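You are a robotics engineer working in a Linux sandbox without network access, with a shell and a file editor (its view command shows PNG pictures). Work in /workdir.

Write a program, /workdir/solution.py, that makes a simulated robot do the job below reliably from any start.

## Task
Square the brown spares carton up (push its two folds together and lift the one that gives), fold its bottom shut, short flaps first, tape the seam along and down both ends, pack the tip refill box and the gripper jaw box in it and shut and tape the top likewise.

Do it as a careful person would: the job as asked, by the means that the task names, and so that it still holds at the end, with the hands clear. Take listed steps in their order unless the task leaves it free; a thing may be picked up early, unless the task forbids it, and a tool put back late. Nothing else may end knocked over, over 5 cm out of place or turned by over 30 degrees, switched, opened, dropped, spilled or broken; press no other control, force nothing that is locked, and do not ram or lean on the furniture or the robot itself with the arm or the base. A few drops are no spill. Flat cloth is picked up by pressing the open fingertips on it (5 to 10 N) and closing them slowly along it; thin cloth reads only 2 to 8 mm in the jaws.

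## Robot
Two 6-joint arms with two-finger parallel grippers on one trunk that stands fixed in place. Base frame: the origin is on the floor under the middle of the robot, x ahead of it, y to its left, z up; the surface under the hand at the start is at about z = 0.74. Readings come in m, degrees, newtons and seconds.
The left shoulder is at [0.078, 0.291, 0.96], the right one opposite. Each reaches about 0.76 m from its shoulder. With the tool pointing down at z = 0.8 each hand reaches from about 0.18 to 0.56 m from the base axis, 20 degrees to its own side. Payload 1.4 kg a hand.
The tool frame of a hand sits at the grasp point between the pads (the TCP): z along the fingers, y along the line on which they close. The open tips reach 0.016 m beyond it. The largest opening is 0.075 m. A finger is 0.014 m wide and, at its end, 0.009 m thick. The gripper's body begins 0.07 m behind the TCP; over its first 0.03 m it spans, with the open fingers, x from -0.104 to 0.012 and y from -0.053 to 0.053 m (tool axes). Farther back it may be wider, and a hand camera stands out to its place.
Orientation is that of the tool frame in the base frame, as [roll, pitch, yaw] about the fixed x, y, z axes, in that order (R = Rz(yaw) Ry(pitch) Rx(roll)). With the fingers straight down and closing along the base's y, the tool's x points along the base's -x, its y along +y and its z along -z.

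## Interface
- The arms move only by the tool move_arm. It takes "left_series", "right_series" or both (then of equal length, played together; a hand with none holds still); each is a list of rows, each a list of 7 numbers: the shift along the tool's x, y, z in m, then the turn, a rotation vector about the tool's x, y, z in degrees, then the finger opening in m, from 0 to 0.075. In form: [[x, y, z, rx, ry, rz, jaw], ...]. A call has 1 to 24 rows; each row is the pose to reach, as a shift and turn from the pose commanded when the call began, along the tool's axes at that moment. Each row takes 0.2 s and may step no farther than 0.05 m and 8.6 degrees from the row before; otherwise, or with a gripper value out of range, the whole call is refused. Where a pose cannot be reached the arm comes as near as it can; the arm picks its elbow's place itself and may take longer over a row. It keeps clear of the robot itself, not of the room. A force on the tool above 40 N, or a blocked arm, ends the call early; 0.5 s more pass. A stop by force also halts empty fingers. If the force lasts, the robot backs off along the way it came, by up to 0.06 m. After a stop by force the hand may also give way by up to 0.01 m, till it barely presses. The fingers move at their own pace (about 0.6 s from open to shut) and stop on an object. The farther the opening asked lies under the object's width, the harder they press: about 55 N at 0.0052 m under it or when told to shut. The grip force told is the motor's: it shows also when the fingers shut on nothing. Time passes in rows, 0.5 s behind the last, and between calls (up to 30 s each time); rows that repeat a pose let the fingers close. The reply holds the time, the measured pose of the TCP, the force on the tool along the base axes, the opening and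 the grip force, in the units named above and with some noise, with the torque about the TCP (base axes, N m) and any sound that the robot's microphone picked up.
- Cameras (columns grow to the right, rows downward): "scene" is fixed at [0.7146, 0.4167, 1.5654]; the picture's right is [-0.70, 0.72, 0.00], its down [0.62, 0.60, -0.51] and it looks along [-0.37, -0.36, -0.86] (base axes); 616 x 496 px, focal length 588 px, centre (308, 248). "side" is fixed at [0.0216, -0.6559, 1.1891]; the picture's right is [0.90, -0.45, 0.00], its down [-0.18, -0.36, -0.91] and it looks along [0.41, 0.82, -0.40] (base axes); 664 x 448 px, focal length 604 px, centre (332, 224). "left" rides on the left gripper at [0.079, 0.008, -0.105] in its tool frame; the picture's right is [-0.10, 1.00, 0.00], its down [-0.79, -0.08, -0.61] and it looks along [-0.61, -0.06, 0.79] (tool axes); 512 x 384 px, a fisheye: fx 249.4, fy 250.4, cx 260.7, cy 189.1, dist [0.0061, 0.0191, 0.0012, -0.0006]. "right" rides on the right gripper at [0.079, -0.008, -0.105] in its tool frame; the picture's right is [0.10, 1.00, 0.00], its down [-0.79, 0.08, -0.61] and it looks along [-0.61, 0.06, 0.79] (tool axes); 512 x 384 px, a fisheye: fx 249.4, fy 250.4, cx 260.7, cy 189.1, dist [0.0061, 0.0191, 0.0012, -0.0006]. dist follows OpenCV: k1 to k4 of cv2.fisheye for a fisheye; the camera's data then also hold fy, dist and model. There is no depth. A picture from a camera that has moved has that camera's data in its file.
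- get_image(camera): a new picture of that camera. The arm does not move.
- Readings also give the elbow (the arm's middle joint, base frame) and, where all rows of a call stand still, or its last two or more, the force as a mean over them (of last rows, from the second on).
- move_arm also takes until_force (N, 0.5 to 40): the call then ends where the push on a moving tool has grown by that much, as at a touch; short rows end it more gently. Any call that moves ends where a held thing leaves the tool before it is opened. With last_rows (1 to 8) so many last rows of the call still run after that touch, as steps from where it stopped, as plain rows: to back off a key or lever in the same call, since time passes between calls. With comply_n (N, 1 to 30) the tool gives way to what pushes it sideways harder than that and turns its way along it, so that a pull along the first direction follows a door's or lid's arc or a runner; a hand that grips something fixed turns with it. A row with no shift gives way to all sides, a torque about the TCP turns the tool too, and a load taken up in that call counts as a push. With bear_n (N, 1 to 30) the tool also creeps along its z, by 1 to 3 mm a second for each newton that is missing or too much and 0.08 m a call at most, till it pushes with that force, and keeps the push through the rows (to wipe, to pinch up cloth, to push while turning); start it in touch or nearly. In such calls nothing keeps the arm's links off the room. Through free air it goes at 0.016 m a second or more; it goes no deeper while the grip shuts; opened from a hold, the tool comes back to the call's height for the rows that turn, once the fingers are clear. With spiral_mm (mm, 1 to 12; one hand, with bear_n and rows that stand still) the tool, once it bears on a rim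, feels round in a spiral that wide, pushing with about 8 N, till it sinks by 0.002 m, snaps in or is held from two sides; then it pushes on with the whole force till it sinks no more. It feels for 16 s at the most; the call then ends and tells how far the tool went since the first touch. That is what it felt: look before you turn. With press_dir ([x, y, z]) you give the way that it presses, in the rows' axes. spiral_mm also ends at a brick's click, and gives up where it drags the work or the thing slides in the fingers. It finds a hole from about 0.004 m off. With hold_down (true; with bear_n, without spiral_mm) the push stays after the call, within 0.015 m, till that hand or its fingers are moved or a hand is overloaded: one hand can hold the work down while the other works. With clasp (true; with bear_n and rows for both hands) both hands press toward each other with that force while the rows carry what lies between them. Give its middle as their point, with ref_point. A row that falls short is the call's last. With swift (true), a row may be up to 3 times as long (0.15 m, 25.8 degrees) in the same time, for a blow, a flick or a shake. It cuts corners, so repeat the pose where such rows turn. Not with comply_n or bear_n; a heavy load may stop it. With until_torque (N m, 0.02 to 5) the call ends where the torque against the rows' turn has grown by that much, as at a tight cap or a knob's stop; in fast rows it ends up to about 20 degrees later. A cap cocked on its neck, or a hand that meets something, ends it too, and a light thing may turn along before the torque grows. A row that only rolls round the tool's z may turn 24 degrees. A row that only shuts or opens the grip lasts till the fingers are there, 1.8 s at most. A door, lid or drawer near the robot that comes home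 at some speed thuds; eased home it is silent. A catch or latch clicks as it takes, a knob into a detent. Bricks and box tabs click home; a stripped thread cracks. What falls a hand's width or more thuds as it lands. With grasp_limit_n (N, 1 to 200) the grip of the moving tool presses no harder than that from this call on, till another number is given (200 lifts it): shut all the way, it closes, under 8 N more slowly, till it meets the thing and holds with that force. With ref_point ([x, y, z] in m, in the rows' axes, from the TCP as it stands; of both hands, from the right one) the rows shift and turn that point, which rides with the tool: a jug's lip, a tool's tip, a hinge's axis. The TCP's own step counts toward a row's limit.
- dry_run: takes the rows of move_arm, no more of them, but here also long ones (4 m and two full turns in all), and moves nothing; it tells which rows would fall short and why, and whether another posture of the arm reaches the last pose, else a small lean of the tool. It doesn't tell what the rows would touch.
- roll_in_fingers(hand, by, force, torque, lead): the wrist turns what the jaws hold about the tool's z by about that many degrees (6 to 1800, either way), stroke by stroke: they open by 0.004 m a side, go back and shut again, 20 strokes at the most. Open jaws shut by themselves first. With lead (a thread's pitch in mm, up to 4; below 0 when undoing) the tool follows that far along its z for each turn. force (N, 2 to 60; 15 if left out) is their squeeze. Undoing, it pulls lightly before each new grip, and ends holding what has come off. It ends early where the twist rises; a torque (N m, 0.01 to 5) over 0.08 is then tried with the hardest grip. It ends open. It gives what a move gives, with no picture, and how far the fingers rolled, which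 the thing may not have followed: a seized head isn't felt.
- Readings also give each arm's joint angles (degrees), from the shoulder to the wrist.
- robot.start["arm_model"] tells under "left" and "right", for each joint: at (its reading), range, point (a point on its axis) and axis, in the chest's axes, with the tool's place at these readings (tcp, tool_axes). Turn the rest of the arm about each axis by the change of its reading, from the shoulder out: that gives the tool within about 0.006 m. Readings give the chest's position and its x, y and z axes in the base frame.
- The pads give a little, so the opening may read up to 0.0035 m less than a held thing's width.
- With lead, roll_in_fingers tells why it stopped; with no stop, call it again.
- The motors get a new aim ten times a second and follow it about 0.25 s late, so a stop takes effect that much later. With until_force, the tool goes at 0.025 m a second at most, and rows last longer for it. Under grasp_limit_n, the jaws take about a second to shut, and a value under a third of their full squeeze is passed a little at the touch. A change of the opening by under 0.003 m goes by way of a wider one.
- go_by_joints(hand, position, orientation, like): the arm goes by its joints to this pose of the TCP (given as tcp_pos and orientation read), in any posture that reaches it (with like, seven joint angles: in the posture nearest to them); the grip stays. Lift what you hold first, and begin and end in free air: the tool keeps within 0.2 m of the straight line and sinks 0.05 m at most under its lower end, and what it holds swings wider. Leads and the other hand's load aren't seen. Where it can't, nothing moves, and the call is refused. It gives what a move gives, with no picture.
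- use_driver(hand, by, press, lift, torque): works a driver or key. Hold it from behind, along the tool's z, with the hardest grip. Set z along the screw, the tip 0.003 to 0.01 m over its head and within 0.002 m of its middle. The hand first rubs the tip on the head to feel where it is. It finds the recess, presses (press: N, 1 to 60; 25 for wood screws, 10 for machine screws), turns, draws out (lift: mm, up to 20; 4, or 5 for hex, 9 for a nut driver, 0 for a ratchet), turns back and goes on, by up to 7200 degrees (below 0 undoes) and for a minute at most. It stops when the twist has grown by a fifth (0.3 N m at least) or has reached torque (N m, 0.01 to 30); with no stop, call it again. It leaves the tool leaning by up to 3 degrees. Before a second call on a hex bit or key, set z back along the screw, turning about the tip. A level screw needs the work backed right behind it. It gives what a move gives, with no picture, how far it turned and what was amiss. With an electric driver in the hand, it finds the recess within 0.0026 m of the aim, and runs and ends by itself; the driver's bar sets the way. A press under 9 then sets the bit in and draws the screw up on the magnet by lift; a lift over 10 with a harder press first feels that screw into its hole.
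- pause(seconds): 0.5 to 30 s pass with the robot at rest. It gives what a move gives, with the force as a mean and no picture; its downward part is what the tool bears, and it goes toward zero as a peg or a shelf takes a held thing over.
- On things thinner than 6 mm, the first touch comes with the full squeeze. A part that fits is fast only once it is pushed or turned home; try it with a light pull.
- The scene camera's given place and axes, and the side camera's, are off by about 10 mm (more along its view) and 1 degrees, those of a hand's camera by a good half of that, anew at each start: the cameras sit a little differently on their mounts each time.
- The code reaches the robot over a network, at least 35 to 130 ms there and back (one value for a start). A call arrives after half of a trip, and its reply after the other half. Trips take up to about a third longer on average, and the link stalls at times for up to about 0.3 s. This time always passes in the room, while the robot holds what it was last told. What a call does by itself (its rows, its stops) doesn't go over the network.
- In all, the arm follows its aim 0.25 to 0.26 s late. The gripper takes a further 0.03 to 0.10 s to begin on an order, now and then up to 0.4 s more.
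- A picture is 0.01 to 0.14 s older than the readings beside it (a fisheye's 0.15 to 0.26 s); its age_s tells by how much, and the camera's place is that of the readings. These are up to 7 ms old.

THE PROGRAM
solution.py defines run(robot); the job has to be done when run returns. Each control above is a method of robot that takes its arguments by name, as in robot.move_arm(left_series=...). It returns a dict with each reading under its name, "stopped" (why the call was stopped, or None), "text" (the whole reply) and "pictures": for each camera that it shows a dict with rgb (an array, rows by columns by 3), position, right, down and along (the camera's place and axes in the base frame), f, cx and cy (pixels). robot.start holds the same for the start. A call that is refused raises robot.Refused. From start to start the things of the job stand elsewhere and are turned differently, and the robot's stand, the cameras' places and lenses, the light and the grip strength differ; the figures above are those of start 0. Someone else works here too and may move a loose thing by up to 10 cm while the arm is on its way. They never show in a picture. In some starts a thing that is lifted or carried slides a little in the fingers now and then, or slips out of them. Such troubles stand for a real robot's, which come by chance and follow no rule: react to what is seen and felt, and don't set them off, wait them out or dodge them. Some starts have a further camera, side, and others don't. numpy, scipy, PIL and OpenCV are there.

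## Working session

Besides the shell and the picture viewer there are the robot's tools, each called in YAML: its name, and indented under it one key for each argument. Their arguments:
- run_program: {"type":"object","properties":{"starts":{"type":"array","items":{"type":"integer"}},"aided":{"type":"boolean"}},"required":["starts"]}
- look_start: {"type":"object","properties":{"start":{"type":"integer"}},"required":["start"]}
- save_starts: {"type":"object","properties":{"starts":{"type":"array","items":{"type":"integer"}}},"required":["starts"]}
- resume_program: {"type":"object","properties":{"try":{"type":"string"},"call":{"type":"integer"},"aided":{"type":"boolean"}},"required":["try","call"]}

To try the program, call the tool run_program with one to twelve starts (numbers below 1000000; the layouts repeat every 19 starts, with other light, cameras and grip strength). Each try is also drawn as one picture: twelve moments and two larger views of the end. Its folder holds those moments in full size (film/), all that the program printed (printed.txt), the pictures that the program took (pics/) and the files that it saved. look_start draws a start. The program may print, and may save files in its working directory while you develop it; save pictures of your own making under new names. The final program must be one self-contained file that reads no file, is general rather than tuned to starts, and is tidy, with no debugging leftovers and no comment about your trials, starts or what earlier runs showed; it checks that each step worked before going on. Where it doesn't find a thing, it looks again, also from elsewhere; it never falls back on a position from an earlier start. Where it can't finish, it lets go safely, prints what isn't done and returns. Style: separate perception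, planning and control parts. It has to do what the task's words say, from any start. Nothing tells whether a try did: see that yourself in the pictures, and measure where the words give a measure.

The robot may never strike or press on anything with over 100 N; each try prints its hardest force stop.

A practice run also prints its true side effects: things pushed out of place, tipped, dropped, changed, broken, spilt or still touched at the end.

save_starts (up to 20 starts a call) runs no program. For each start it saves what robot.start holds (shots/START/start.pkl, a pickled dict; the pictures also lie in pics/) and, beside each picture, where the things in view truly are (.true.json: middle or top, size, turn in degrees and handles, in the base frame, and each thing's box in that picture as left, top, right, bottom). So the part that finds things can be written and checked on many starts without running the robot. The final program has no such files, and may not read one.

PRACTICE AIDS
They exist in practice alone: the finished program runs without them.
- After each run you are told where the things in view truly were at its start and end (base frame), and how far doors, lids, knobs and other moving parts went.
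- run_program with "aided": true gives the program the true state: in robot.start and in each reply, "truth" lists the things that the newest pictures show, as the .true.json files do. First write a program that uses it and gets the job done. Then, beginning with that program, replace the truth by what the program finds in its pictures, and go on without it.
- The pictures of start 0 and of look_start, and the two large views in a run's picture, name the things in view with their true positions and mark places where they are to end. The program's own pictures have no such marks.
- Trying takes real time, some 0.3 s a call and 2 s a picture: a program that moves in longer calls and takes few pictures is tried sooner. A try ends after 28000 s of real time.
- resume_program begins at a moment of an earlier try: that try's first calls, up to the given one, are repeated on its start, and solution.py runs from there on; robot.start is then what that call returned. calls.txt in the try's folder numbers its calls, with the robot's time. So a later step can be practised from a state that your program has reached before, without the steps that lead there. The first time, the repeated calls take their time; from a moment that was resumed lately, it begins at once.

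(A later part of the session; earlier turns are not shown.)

```bash
cd /workdir; ls; wc -l s/*.py; cat build.sh
```

```text
build.sh
cal.py
cal2.py
dev.py
exp1.py
exp10.py
exp11.py
exp12.py
exp13.py
exp14.py
exp15.py
exp16.py
exp17.py
exp18.py
exp19.py
exp2.py
exp20.py
exp21.py
exp22.py
exp23.py
exp24.py
exp25.py
exp26.py
exp27.py
exp28.py
exp29.py
exp2_sq.py
exp3.py
exp30.py
exp4.py
exp5.py
exp6.py
exp7.py
exp8.py
exp9.py
exp9_pop.py
fitf.py
fitk.py
lg.py
lg.sh
mk.sh
mock.py
pics
runs
s
sh.py
shots
solution.py
src
start0
sub.py
t
tmp
util.py
   109 s/a_geometry.py
   295 s/b_models.py
   416 s/c_perception.py
   360 s/d_planning.py
   204 s/e_control.py
   621 s/f_job.py
  2005 total
#!/bin/bash
# ./build.sh [dev files...] -> solution.py
cd /workdir; cat s/[a-z]_*.py "$@" > solution.py
```

```bash
cd /workdir; cat s/f_job.py
```

```text
# ======================================================================================================
# The job
# ======================================================================================================

CARTON, GUN, LEAFLET = 'carton', 'tape gun', 'leaflet'
REFILLS, JAWS = 'tip refill box', 'gripper jaw box'
WHOLE_TABLE = ((0.18, 0.9), (-0.7, 0.7))


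class Failed(Exception):
    """The job can't be finished."""


class Workplace:
    """Keeps track of the things on the table by looking, and picks and places them."""

    def __init__(self, robot):
        self.rig = Rig(robot)
        self.arms = self.rig.arms
        self.cameras = Cameras(robot, self.arms)
        self.things, self.doubts, self.unseen = {}, {}, UNSEEN

    # -------------------------------------------------------------------------------------- knowing

    def others(self, *names):
        """All things but the named ones, where they are now."""
        for arm in self.arms.values():
            if arm.load:
                self.things[arm.load.name] = self.things[arm.load.name].at(arm.T @ inv(arm.load.grasp), resting=False)
        return [thing for name, thing in self.things.items() if name not in names]

    def space(self, *names):
        """What the arms have to keep off; the named things and those in the hands don't count."""
        held = [arm.load.name for arm in self.arms.values() if arm.load]
        return Space(self.unseen + solids_of(self.others(*names, *held)))

    def expect(self, *guesses):
        """Notes how a thing may end up, the likeliest way first."""
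        self.doubts[guesses[0].name] = [*guesses, self.things[guesses[0].name]]
        self.things[guesses[0].name] = guesses[0]

    def view(self, spots, choice=0):
        """Pictures from the scene camera and from the hands, each at a viewpoint for its spot."""
        space, aims = self.space(), {}
        for hand, spot in spots.items():
            views = viewpoints(self.arms[hand], np.asarray(spot), space, self.cameras.mounts['scene'][:3, 3])
            if views:
                aims[hand] = views[choice % len(views)]
        self.rig.travel(space, **aims)
        return [self.cameras.take(name) for name in ('scene', *aims)]

    def find(self, name, hands=HANDS, pictures=()):
        """Looks for a thing from more and more viewpoints, where it is expected and else all over the table."""
        guesses, pictures = self.doubts.get(name, [self.things[name]]), list(pictures)
        spot = guesses[0].T[:3, 3]
        for choice in range(4):
            if choice or not pictures:
                wide = Y * 0.12 * max(choice - 1, 0)
                pictures += self.view({hand: spot + SIDE[hand] * wide for hand in hands}, choice)
            thing, verdict = locate(pictures, guesses, self.others(name), WHOLE_TABLE, 60 if name == CARTON else 180)
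            if verdict == 'seen':
                self.doubts.pop(name, None)
                self.things[name] = thing
                return thing
        raise Failed(f'the {name} is nowhere to be seen')

    def confirm(self, name, cameras=('scene', *HANDS), leeway=0.012):
        """Makes sure, from where the cameras stand, that a thing hasn't moved."""
        thing = self.things[name]
        seen, verdict = locate([self.cameras.take(camera) for camera in cameras], [thing], self.others(name))
        self.things[name] = seen
        shift, turn = apart(seen.T, thing.T)
        if verdict == 'lost' or shift > leeway or turn > 500 * leeway:
            self.expect(seen)
            raise Interrupted(f'the {name} has moved')
        return seen

    def calibrate(self):
        """Finds the carton, and learns from it how the arms and the cameras differ from what they read."""
        self.things.setdefault(CARTON, Carton().laid(FLAT_PLACE, 2))
        self.find(CARTON, pictures=[self.cameras.take(name) for name in ('scene', *HANDS)])
        carton, space, sightings = self.find(CARTON), self.space(), []
        for hand, arm in self.arms.items():
            self.rig.travel(space, **{OTHER[hand]: at_rest(OTHER[hand])})
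            pictures = []
            for T in calibration_poses(arm, self.arms[OTHER[hand]], carton.T[:3, 3], space):
                self.rig.travel(space, **{hand: Aim(T, jaw=JAW_OPEN)})
                pictures.append(self.cameras.take(hand))
                sightings.append(sight(pictures[-1], carton, [], hand, arm.q))
            sightings.append(self.cameras.sight_fingers(hand, pictures))
        if apart(self.find(CARTON).T, carton.T)[0] > 0.008:
            raise Interrupted('the carton has moved')
        sightings = [seen for seen in [*sightings, sight(self.cameras.take('scene'), carton, [], 'scene')] if seen]
        sighted = [seen.camera for seen in sightings]
        if min(map(sighted.count, HANDS)) < 6:
            raise Interrupted('the hands saw too little of the carton')
        offsets, mounts, self.things[CARTON] = calibrate(
            {hand: arm.kinematics for hand, arm in self.arms.items()}, self.cameras.mounts, sightings, carton)
        self.cameras.adopt(mounts, sighted)
        for hand, arm in self.arms.items():
            arm.set_offsets(offsets[hand])

    def survey(self):
        """Finds the other things."""
        pictures = []
        for x, y in ((0.4, 0.42), (0.6, 0.18)):
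            pictures += self.view({hand: (x, y * SIDE[hand], TABLE) for hand in HANDS})
        for thing, x, y in ((leaflet(), 0.7, 0), (tape_gun(), 0.35, -0.4),
                            (Box(REFILLS, (0.135, 0.052, 0.042), 'yellow'), 0.5, 0.3),
                            (Box(JAWS, (0.125, 0.05, 0.036), 'blue'), 0.5, -0.3)):
            self.things[thing.name] = thing.at(shifted(thing.T, [x, y, 0]))
            try:
                self.find(thing.name, pictures=pictures)
            except Failed:
                del self.things[thing.name]
                if thing.name != LEAFLET:
                    raise
        self.unseen = []

    # -------------------------------------------------------------------------------------- handling

    def hand_for(self, name):
        return 'left' if name != GUN and self.things[name].T[1, 3] > 0 else 'right'

    def pick(self, hand, thing, grasp):
        """Takes a thing off the table with a grasp, which is the tool's pose in the thing's axes."""
        arm, rig, grip = self.arms[hand], self.rig, thing.grip
        self.things[thing.name] = thing
        rig.travel(self.space(), **{hand: Aim(shifted(thing.T @ grasp, 0.06 * Z), jaw=grip.width + 0.028)})
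        T = self.confirm(thing.name, ('scene', hand), 0.015).T @ grasp
        self.expect(self.things[thing.name])
        rig.move(**{hand: [shifted(T, 0.04 * Z), T]}, speed=0.07)
        rig.settle(hand)
        rig.move(**{hand: Aim(jaw=0)}, rows=8, grasp_limit_n=grip.force)
        if abs(arm.width - grip.width) > 0.007:
            raise Interrupted(f'the grasp of the {thing.name} failed')
        arm.load = Load(thing.name, grasp, grip)
        rig.move(**{hand: shifted(T, 0.05 * Z)}, speed=0.1)
        del self.doubts[thing.name]

    def release(self, hand, jaw):
        arm = self.arms[hand]
        arm.load = None
        self.rig.move(**{hand: Aim()})
        self.rig.move(**{hand: Aim(jaw=jaw)}, rows=5, grasp_limit_n=200)

    def put(self, hand, thing):
        """Sets what a hand holds down on the table as this thing lies."""
        arm, rig = self.arms[hand], self.rig
        T = thing.T @ arm.load.grasp
        rig.travel(self.space(), **{hand: shifted(T, 0.05 * Z)})
        rig.move(**{hand: shifted(T, 0.015 * Z)}, speed=0.08)
        rig.settle(hand)
        rig.move(**{hand: T}, speed=0.03)
        self.expect(thing)
        self.release(hand, thing.grip.width + 0.025)
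        rig.move(**{hand: shifted(T, 0.08 * Z)}, speed=0.1)
        self.find(thing.name, [hand], [self.cameras.take(name) for name in ('scene', hand)])

    def free_place(self, thing, grasp, taken, suits=lambda place: True):
        """The nearest place for a thing that is clear of the polygons taken and of the other things."""
        arm, space = self.arms[self.hand_for(thing.name)], self.space(thing.name)
        taken = taken + [(footprint(other), 0.02) for other in self.others(thing.name)]
        for place in parking_places(thing, taken, (0, 15, -15) if thing.name == GUN else range(-90, 91, 30)):
            T = place.T @ grasp
            if comfort(arm, [shifted(T, 0.06 * Z), T], space, thing.grip.width + 0.025) > 8 and suits(place):
                return place
        raise Failed(f'there is no room for the {thing.name}')

    def shift(self, name, taken, suits=lambda place: True):
        """Sets a thing elsewhere."""
        hand, thing, grasp = self.hand_for(name), self.things[name], gun_grasp()
        if name != GUN:
            _, thing, grasp = moving_grasp(self.arms[hand], thing, self.space(name))
        place = self.free_place(thing, grasp, taken, suits)
        self.pick(hand, thing, grasp)
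        self.put(hand, place)

    def back_off(self):
        """Takes the pressure off and draws the hands back. A hand that holds nothing worth holding lets go."""
        for hand, arm in self.arms.items():
            if arm.load and arm.width < arm.load.grip.width / 2:
                self.others()
                thing = self.things[arm.load.name]
                self.expect(thing.at(level(thing.T[:3, 3], yaw_of(thing.T)), resting=True))
                arm.load = None
            if not arm.load and arm.jaw < arm.width - 0.002:
                self.release(hand, arm.width + 0.015)
        self.rig.move(*(shifted(arm.T, 0.03 * Z - 0.03 * arm.T[:3, 2]) for arm in self.arms.values()), speed=0.08)

    def attempt(self, step, tries=6):
        """Does a step. Where it is interrupted, it backs off, looks anew and goes on from what it sees."""
        for number in range(tries):
            try:
                if number:
                    self.back_off()
                    for name in list(self.doubts):
                        self.find(name, [hand for hand, arm in self.arms.items() if not arm.load])
                return step()
            except Interrupted as interruption:
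                reason = interruption
        raise Failed(reason)


def near(T, place, shift=0.025, turn=7):
    return length((T - place)[:2, 3]) < shift and abs(wrapped(yaw_of(T) - yaw_of(place))) < turn


class Job(Workplace):
    """The steps of the job. Each begins from what was last seen, so that it can be done again."""

    def __init__(self, robot):
        super().__init__(robot)
        self.gun_home, self.pushes, self.strip_laid, self.packed = None, 0, False, []

    @property
    def carton(self):
        return self.things[CARTON]

    def steps(self):
        return [('find the carton', self.calibrate), ('find the other things', self.survey),
                ('square the carton up', self.square_up), ('stand it on its top', lambda: self.stand(1)),
                ('fold its bottom shut and tape it', self.close_end), ('turn the carton over', self.turn_over),
                (f'pack the {REFILLS}', lambda: self.pack(REFILLS, -0.025, -0.037, 15)),
                (f'pack the {JAWS}', lambda: self.pack(JAWS, -0.02, 0.027, -10)),
                ('fold the top shut and tape it', self.close_end), ('take the hands away', self.withdraw)]

    def approach(self, left, right):
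        """Takes the hands next to the carton and makes sure that it is still there."""
        self.rig.travel(self.space(), left, right)
        self.rig.settle(*HANDS)
        self.confirm(CARTON)

    def withdraw(self):
        self.rig.travel(self.space(), *map(at_rest, HANDS))

    # -------------------------------------------------------------------------------------- squaring up

    def make_room(self):
        """Sets aside what lies where the hands and the carton will pass."""
        taken = [(WORK_AREA, 0), (footprint(self.carton, self.carton.laid(FLAT_PLACE, 2)), 0.03)]
        for name in (REFILLS, JAWS, GUN):
            if any(clearance(footprint(self.things[name]), polygon) < gap - 0.012 for polygon, gap in taken):
                if name == GUN:
                    self.gun_home = self.gun_home or self.things[GUN]
                self.shift(name, taken)

    def square_up(self):
        self.make_room()
        for _ in range(3):
            if self.carton.angles['wall'] < 10 and not near(self.carton.footing(), FLAT_PLACE, 0.03, 8):
                self.drag()
        if self.carton.angles['wall'] < 70:
            self.push_folds()
        if self.carton.angles['wall'] < 70:
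            raise Interrupted('the carton did not open')

    def drag(self):
        """Slides the flat carton to where both hands reach its folds."""
        start, rig = self.carton.footing(), self.rig
        across = max((0, -0.03, -0.06, -0.09), key=lambda across: min(15, *(
            comfort(self.arms[hand], [dragging(footing, 0.03, 0, across)[k].T for footing in (start, FLAT_PLACE)])
            for k, hand in enumerate(HANDS))))
        self.approach(*dragging(start, 0.04, 0, across))
        self.expect(self.carton.laid(FLAT_PLACE, 2))
        rig.move_both([dragging(start, 0.012, press, across) for press in (0, 6)], speed=0.05)
        straight = pose(start[:3, :3], (start + FLAT_PLACE)[:3, 3] / 2)
        goal = shifted(FLAT_PLACE, 0.012 * unit((FLAT_PLACE - start)[:3, 3]))
        rig.move_both([dragging(footing, 0.012, 6, across) for footing in (straight, goal)], speed=0.05)
        rig.move_both([dragging(goal, height, 0, across) for height in (0.012, 0.06)], speed=0.08)
        self.find(CARTON)

    def push_folds(self):
        """Pushes the two folds together, lifts the right one, and takes it past square so that it springs back square.

        The fingers lean so that, resting on the table, their inner edges meet the folds at their hinges.
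        """
        footing, wall, rig = self.carton.footing(), self.carton.angles['wall'], self.rig
        u, (left_tilt, right_tilt) = footing[:3, 0], ((13, 29), (11, 31), (15, 27))[self.pushes % 3]
        fold = {'left': np.array([-LONG / 2, 0.004]), 'right': np.array([LONG / 2, 0.004]) + WIDE * np.array(
            [cos(wall), sin(wall)])}

        def left(along=0.0, height=0.0, force=NONE, tilt=left_tilt):
            return Aim(edge_on(footing, 'left', *(fold['left'] + (along, height)), tilt), force, 0)

        def right(along=0.0, height=0.0, force=NONE):
            return Aim(edge_on(footing, 'right', *(fold['right'] + (along, height)), right_tilt), force, 0)

        def reached(axis):
            return [(arm.T - aim.T)[:3, 3] @ axis for arm, aim in zip(self.arms.values(), (left(), right()))]

        self.approach(left(-0.014, 0.03), right(0.014, 0.03))
        self.expect(*(self.carton.laid(footing, angle) for angle in (80, 60, 40, 20, 2)))
        self.pushes += 1
        if wall < 10:
            rig.move(left(-0.014, 0.012), right(0.014, 0.012), speed=0.08)
            rig.move(left(-0.011, 0, -3 * Z), right(0.011, 0, -3 * Z), speed=0.04)
< truncated lines 300-341 >
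... raise Interrupted('the carton does not stand')

    def roll(self, goal, forward):
        aims, rolled = rolling(self.carton, goal, forward)
        rig = self.rig
        self.approach(*aims(0, 0.02, 0.025))
        self.expect(rolled, rolled.at(pose(goal[:3, :3] @ rot(X, -90) @ goal[:3, :3].T @ rolled.T[:3, :3], goal[:3, 3])))
        rig.move(*aims(0, 0, 0.02))
        rig.settle(*HANDS)
        rig.move_both([aims(0, 0), aims(0, 0, squeeze=6)], speed=0.04)
        rig.move_both([aims(angle, 0.022, squeeze=6) for angle in range(0, 91, 15)], speed=0.08, turn=4)
        rig.move_both([aims(90, -0.002, squeeze=6), aims(90, 0)], speed=0.04)
        rig.move(*aims(90, 0, 0.022), speed=0.08)
        self.find(CARTON)

    def bring(self, place, *leeway):
        """Carries the standing carton to a place, in stages that the hands can follow."""
        for _ in range(5):
            if near(self.carton.T, place, *leeway):
                return
            start = level([*self.carton.T[:2, 3], TABLE], yaw_of(self.carton.T))
            shift, turn = apart(start, place)
            self.carry(between(start, place, 1 / np.ceil(max(shift / 0.11, turn / 33))))
        raise Interrupted('the carton does not stay where it is put')

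    def carry(self, goal):
        aims, rig = carrying(self.arms, self.carton, goal), self.rig
        self.approach(*aims(0, 0.02, 0.025))
        self.expect(self.carton.at(goal))
        rig.move(*aims(0, 0, 0.02))
        rig.move_both([aims(0), aims(0, squeeze=5)], speed=0.04)
        rig.move_both([aims(share, 0.012, squeeze=5) for share in np.linspace(0, 1, 4)], speed=0.07, turn=3)
        rig.move_both([aims(1, -0.002, squeeze=5), aims(1)], speed=0.04)
        rig.move_both([aims(1, 0, 0.02), aims(1, 0.02, 0.025)], speed=0.1)
        self.find(CARTON)

    def swing(self, goal):
        """Slides the standing carton to a place by its upright back flap."""
        start, rig = self.carton.rim(), self.rig
        end = shifted(goal, (start[2, 3] - TABLE) * Z)
        self.approach(pinching_back_flap(start, 0.05, 0.05), at_rest('right'))
        self.expect(self.carton.at(goal))
        rig.move(pinching_back_flap(start, 0, 0.05), speed=0.08)
        rig.settle('left')
        rig.move(pinching_back_flap(start, 0, 0), rows=5)
        rig.move([pinching_back_flap(between(start, end, k / 5), 0, 0) for k in range(1, 6)], speed=0.08, turn=4)
        rig.settle('left')
        rig.move(pinching_back_flap(end, 0, 0.05), rows=4)
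        rig.move(pinching_back_flap(end, 0.05, 0.05))
        self.find(CARTON)

    def turn_over(self):
        self.stand(-1)
        self.things[CARTON] = self.carton.renamed()

    # -------------------------------------------------------------------------------------- shutting an end

    def close_end(self):
        if not self.strip_laid:
            self.fold_flaps()
            self.tape()
        if self.arms['right'].load or self.packed and not near(self.things[GUN].T, self.gun_home.T, 0.045, 25):
            self.stow_gun()
        self.check_tape()

    def fold_flaps(self):
        if self.carton.flap('front') < 25 and min(map(self.carton.flap, HANDS)) < 70:
            self.bring(FOLDING_PLACE)
            self.fold_short_flaps()
        place = taping_place([self.things[LEAFLET]] if LEAFLET in self.things else [])
        for _ in range(3):
            if self.carton.flap('back') < 25 and not near(self.carton.T, place, 0.011, 3):
                self.swing(place)
        self.bring(place, 0.02, 5)
        if self.carton.flap('front') < 40:
            self.bend_front_flap()
        if self.carton.flap('back') < 40:
            self.bend_back_flap()

    def fold_short_flaps(self):
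        """Folds the short flaps far in, since they spring back by two fifths; boxes inside stop the left one early."""
        rim, rig = self.carton.rim(), self.rig
        first = {hand: self.carton.flap(hand) for hand in HANDS}
        last = {'left': 140 if self.packed else 165, 'right': 165}

        def aims(angle, push=0, gap=0.0):
            return [on_short_flap(rim, hand, np.clip(angle, first[hand], last[hand]), push, gap) for hand in HANDS]

        start = int(min(first.values()))
        self.approach(*aims(start, 0, 0.03))
        self.expect(*(self.carton.folded(left=left, right=right) for left, right in (
            (0.6 * last['left'], 97), (50, 97), (90, 50), (50, 50))))
        rig.move(*aims(start), speed=0.05)
        rig.move_both([aims(angle, 2) for angle in range(start + 15, 151, 15)] + [aims(160, 3), aims(165, 5)], speed=0.05)
        rig.pause(5)
        rig.move_both([aims(120), aims(90), aims(70), aims(70, 0, 0.03)], speed=0.08)
        if min(map(self.find(CARTON).flap, HANDS)) < 70:
            raise Interrupted('a short flap sprang back')

    def bend_front_flap(self):
        """Folds the front flap down once, while the left hand steadies the carton and keeps the short flap under."""
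        rim, rig, first = self.carton.rim(), self.rig, self.carton.flap('front')
        angles = np.linspace(first, 88, 7)

        def steady(pull=0):
            return astride_back_flap(rim, 0.0475, 0.003, 0.053, pull)

        self.approach(astride_back_flap(rim, 0.058, 0.10, 0.065), on_long_flap(rim, 'front', first, gap=0.03))
        self.expect(self.carton.folded(front=51), self.carton.folded(front=25))
        rig.move(astride_back_flap(rim, 0.058, 0.003, 0.065), on_long_flap(rim, 'front', first, gap=0.02), speed=0.08)
        rig.settle(*HANDS)
        rig.move(steady(), on_long_flap(rim, 'front', first), speed=0.04)
        rig.move([steady(6 * cos(a)) for a in angles], [on_long_flap(rim, 'front', a, 6) for a in angles], speed=0.04)
        rig.pause(4)
        rig.move([steady(1), steady()], [on_long_flap(rim, 'front', *place) for place in ((70, 3), (50, 0), (45, 0, 0.02))],
                 speed=0.06)
        rig.move([astride_back_flap(rim, 0.055, height, 0.065) for height in (0.003, 0.095)])
        if self.find(CARTON).flap('front') < 40:
            raise Interrupted('the front flap sprang back')

    def bend_back_flap(self):
        rim, rig, first = self.carton.rim(), self.rig, self.carton.flap('back')
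        angles = np.linspace(first, 88, 7)
        self.approach(on_long_flap(rim, 'back', first, gap=0.02), against_front_wall(rim, 0.02))
        self.expect(self.carton.folded(back=51), self.carton.folded(back=25))
        rig.move(on_long_flap(rim, 'back', first), against_front_wall(rim, 0), speed=0.04)
        rig.move([on_long_flap(rim, 'back', a, 6) for a in angles], [against_front_wall(rim, 0, 6 * cos(a)) for a in angles],
                 speed=0.04)
        rig.pause(4)
        rig.move([on_long_flap(rim, 'back', *place) for place in ((70, 3), (50, 0), (45, 0, 0.03))],
                 [against_front_wall(rim, *place) for place in ((0, 1), (0, 0), (0.04, 0))], speed=0.06)
        if self.find(CARTON).flap('back') < 40:
            raise Interrupted('the back flap sprang back')

    def on_seam(self, along, height, lean, forward=0.0, upward=0.0):
        """The right hand's aim for a place of the gun's roller and a force on it."""
        rim, grasp = self.carton.rim(), self.arms['right'].load.grasp
        return Aim(gun_on_seam(rim, along, height, lean) @ grasp, upward * Z - forward * rim[:3, 0], at=inv(grasp)[:3, 3])

    def measure_grasp(self, hand, pictures):
        """Corrects the pose of what a hand holds by what the pictures show."""
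        arm = self.arms[hand]
        others = self.others(arm.load.name)
        seen, verdict = locate(pictures, [self.things[arm.load.name]], others)
        if verdict == 'seen':
            arm.load = arm.load._replace(grasp=inv(seen.T) @ arm.T)

    def tape(self):
        """Holds the long flaps shut and lays one strip up the right wall, along the seam and down the left wall."""
        rig, gun = self.rig, self.on_seam
        if not self.arms['right'].load:
            self.gun_home = self.gun_home or self.things[GUN]
            self.pick('right', self.things[GUN], gun_grasp())
        rig.travel(self.space(), right=gun(0.145, 0.04, -8))
        rig.move(right=gun(0.145, 0.03, -8), speed=0.04)
        pictures = self.view({'left': self.carton.rim()[:3, 3] + [0.05, -0.04, 0]})
        self.measure_grasp('right', [*pictures, self.cameras.take('right')])
        rim = self.find(CARTON, ['left'], pictures).rim()
        self.approach(on_both_flaps(rim, 50, height=0.03), None)
        self.expect(self.carton.folded(front=90, back=90))
        rig.move([on_both_flaps(rim, angle, 15 * sin(angle) * (angle > 50)) for angle in range(50, 91, 10)], speed=0.04)
        self.confirm(CARTON, ('scene', 'left'))
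        rim, wall = self.carton.rim(), LONG / 2 + BOARD + ROLLER
        rig.heard()
        rig.move(right=[gun(0.138, -0.01, -8), gun(0.135, -0.054, -8)], speed=0.06)
        rig.move(right=[gun(wall, -0.053, -8), gun(wall, -0.05, -8, 5.5)], speed=0.04, hold=3)
        rig.move(right=gun(wall, -0.012, -8, 5.5, 1), speed=0.03)
        rig.move(right=[gun(wall, -0.008, -8, 2, 1), gun(wall, 0.02, -8, 0, 1), gun(0.10, 0.02, -8),
                        gun(0.098, ROLLER, -8, 1, -8), gun(0.03, ROLLER, -8, 1.5, -8)], speed=0.04)
        held = self.arms['left'].aim
        rig.move(Aim(), speed=0.04)
        rig.move([shifted(held, rim[:3, :3] @ step) for step in ([-0.01, 0, 0.03], [-0.03, 0.08, 0.03])])
        rig.move(beside_seam(rim, -0.04, 0.09, 0.025), by_joints=True)
        rig.move(right=[gun(-0.04, ROLLER, 18, 1.5, -8), gun(-0.09, ROLLER, 47, 1.5, -8)], speed=0.04)
        rig.move([beside_seam(rim, 0.01, 0.04, 0.015), beside_seam(rim, 0.01, 0.02)], speed=0.08)
        rig.move(beside_seam(rim, 0.01, 0.02, press=15), speed=0.04)
        rig.move(right=[gun(-0.105, ROLLER, 47, 1.5, -7), gun(-0.108, ROLLER, 47, 1, -1), gun(-0.13, 0.01, 47, 1),
                        gun(-0.13, -0.014, 47), gun(-wall, -0.014, 47), gun(-wall, -0.014, 47, -5.5)], speed=0.04, hold=2)
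        rig.move(right=gun(-wall, -0.052, 47, -5.5, -1), speed=0.03)
        rig.heard()
        for lean in (38, 30, 20):
            rig.move(right=gun(-wall, -0.052, lean, -4), speed=0.04)
            if 'snap' in rig.heard():
                break
        self.strip_laid = True
        rig.move(right=[gun(-wall, -0.052, lean), gun(-0.138, -0.048, lean)], speed=0.04)
        rig.move([Aim(), shifted(self.arms['left'].aim, [-0.01, 0.01, 0.02])], speed=0.06)
        rig.travel(self.space(), at_rest('left'))
        rig.move(right=[gun(-0.138, 0.04, lean), gun(-0.05, 0.07, 0)], speed=0.1)

    def stow_gun(self):
        """Lays the gun where it was, or, while there is work to do, as near as leaves room for that."""
        if not self.arms['right'].load:
            self.pick('right', self.things[GUN], gun_grasp())
        self.put('right', self.free_place(self.gun_home, gun_grasp(), [] if self.packed else [(WORK_AREA, 0)]))

    def check_tape(self):
        carton = self.find(CARTON)
        self.strip_laid = False
        if min(carton.flap('front'), carton.flap('back')) < 80:
            raise Interrupted('the tape does not hold the flaps shut')

    # -------------------------------------------------------------------------------------- packing

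    def splay(self):
        """Bends the short flaps outward, to make way for the hands."""
        rim, rig = self.carton.rim(), self.rig

        def aims(*place, **more):
            return [in_short_flap(rim, hand, *place, **more) for hand in HANDS]

        self.approach(*aims(0, gap=0.012, height=0.05))
        self.expect(self.carton.folded(left=-26, right=-26))
        rig.move(*aims(0, gap=0.012))
        rig.move_both([aims(angle, 3) for angle in (10, 25, 40, 55)], speed=0.04)
        rig.pause(4)
        rig.move_both([aims(25), aims(0), aims(0, height=0.06)], speed=0.06)
        if max(map(self.find(CARTON).flap, HANDS)) > -12:
            raise Interrupted('a short flap sprang back')

    def pack(self, name, along, across, tilt):
        """Lays a box along one long wall; it goes in tilted, so that the hand keeps clear of that wall."""
        self.bring(FOLDING_PLACE)
        if max(map(self.carton.flap, HANDS)) > -12:
            self.splay()
        hand, rig = self.hand_for(name), self.rig
        arm = self.arms[hand]
        rig.travel(self.space(), **{OTHER[hand]: at_rest(OTHER[hand])})
        if not arm.load:
            space = self.space(name)
            if packing_grasp(arm, self.things[name], along, space)[0] < 3:
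                self.shift(name, [], lambda place: packing_grasp(arm, place, along, space)[0] > 10)
            self.pick(hand, *packing_grasp(arm, self.things[name], along, space)[1:])

        def inside(share, height, lean=0.0):
            pitch = np.interp(height, (0.12, 0.19), (0, 12))
            return in_carton(self.carton, self.things[name], hand, along, share * across, height, lean * tilt, pitch)

        rig.travel(self.space(), **{hand: inside(0.3, 0.2) @ arm.load.grasp})
        self.measure_grasp(hand, [self.cameras.take(camera) for camera in ('scene', hand)])
        self.confirm(CARTON, ('scene', hand))
        grasp = arm.load.grasp
        rig.move(**{hand: [inside(0.3, 0.19) @ grasp, inside(0.4, 0.12, 0.3) @ grasp]}, speed=0.06)
        rig.settle(hand)
        rig.move(**{hand: [inside(0.75, 0.05, 1) @ grasp, inside(1, 0.002, 1) @ grasp]}, speed=0.04)
        self.things[name] = self.things[name].at(inside(1, 0))
        self.release(hand, self.things[name].size[1] + 0.006)
        self.expect(self.carton)
        rig.move(**{hand: [inside(0.75, 0.03, 1) @ grasp, inside(0.2, 0.10) @ grasp, inside(0, 0.17) @ grasp]}, speed=0.06)
        self.packed.append(name)
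        self.cameras.take(hand)
        self.find(CARTON)

    # -------------------------------------------------------------------------------------- giving up

    def let_go(self):
        """Sets down what the hands hold and takes them away, as far as that can be done."""
        try:
            self.back_off()
            for hand, arm in self.arms.items():
                if arm.load:
                    thing = self.things[arm.load.name]
                    lying = self.gun_home if thing.name == GUN else thing.at(
                        level(thing.T[:3, 3], yaw_of(thing.T)), resting=True)
                    self.put(hand, self.free_place(lying, arm.load.grasp, []))
            self.withdraw()
        except (Interrupted, Failed) as reason:
            print(f'The hands could not be cleared: {reason}.')


def run(robot):
    job = Job(robot)
    steps = job.steps()
    for number, (_, step) in enumerate(steps):
        try:
            job.attempt(step)
        except Failed as reason:
            job.let_go()
            print(f'Gave up: {reason}. Not done: {"; ".join(text for text, _ in steps[number:])}.')
            return
    print('The carton is packed, shut and taped.')
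```

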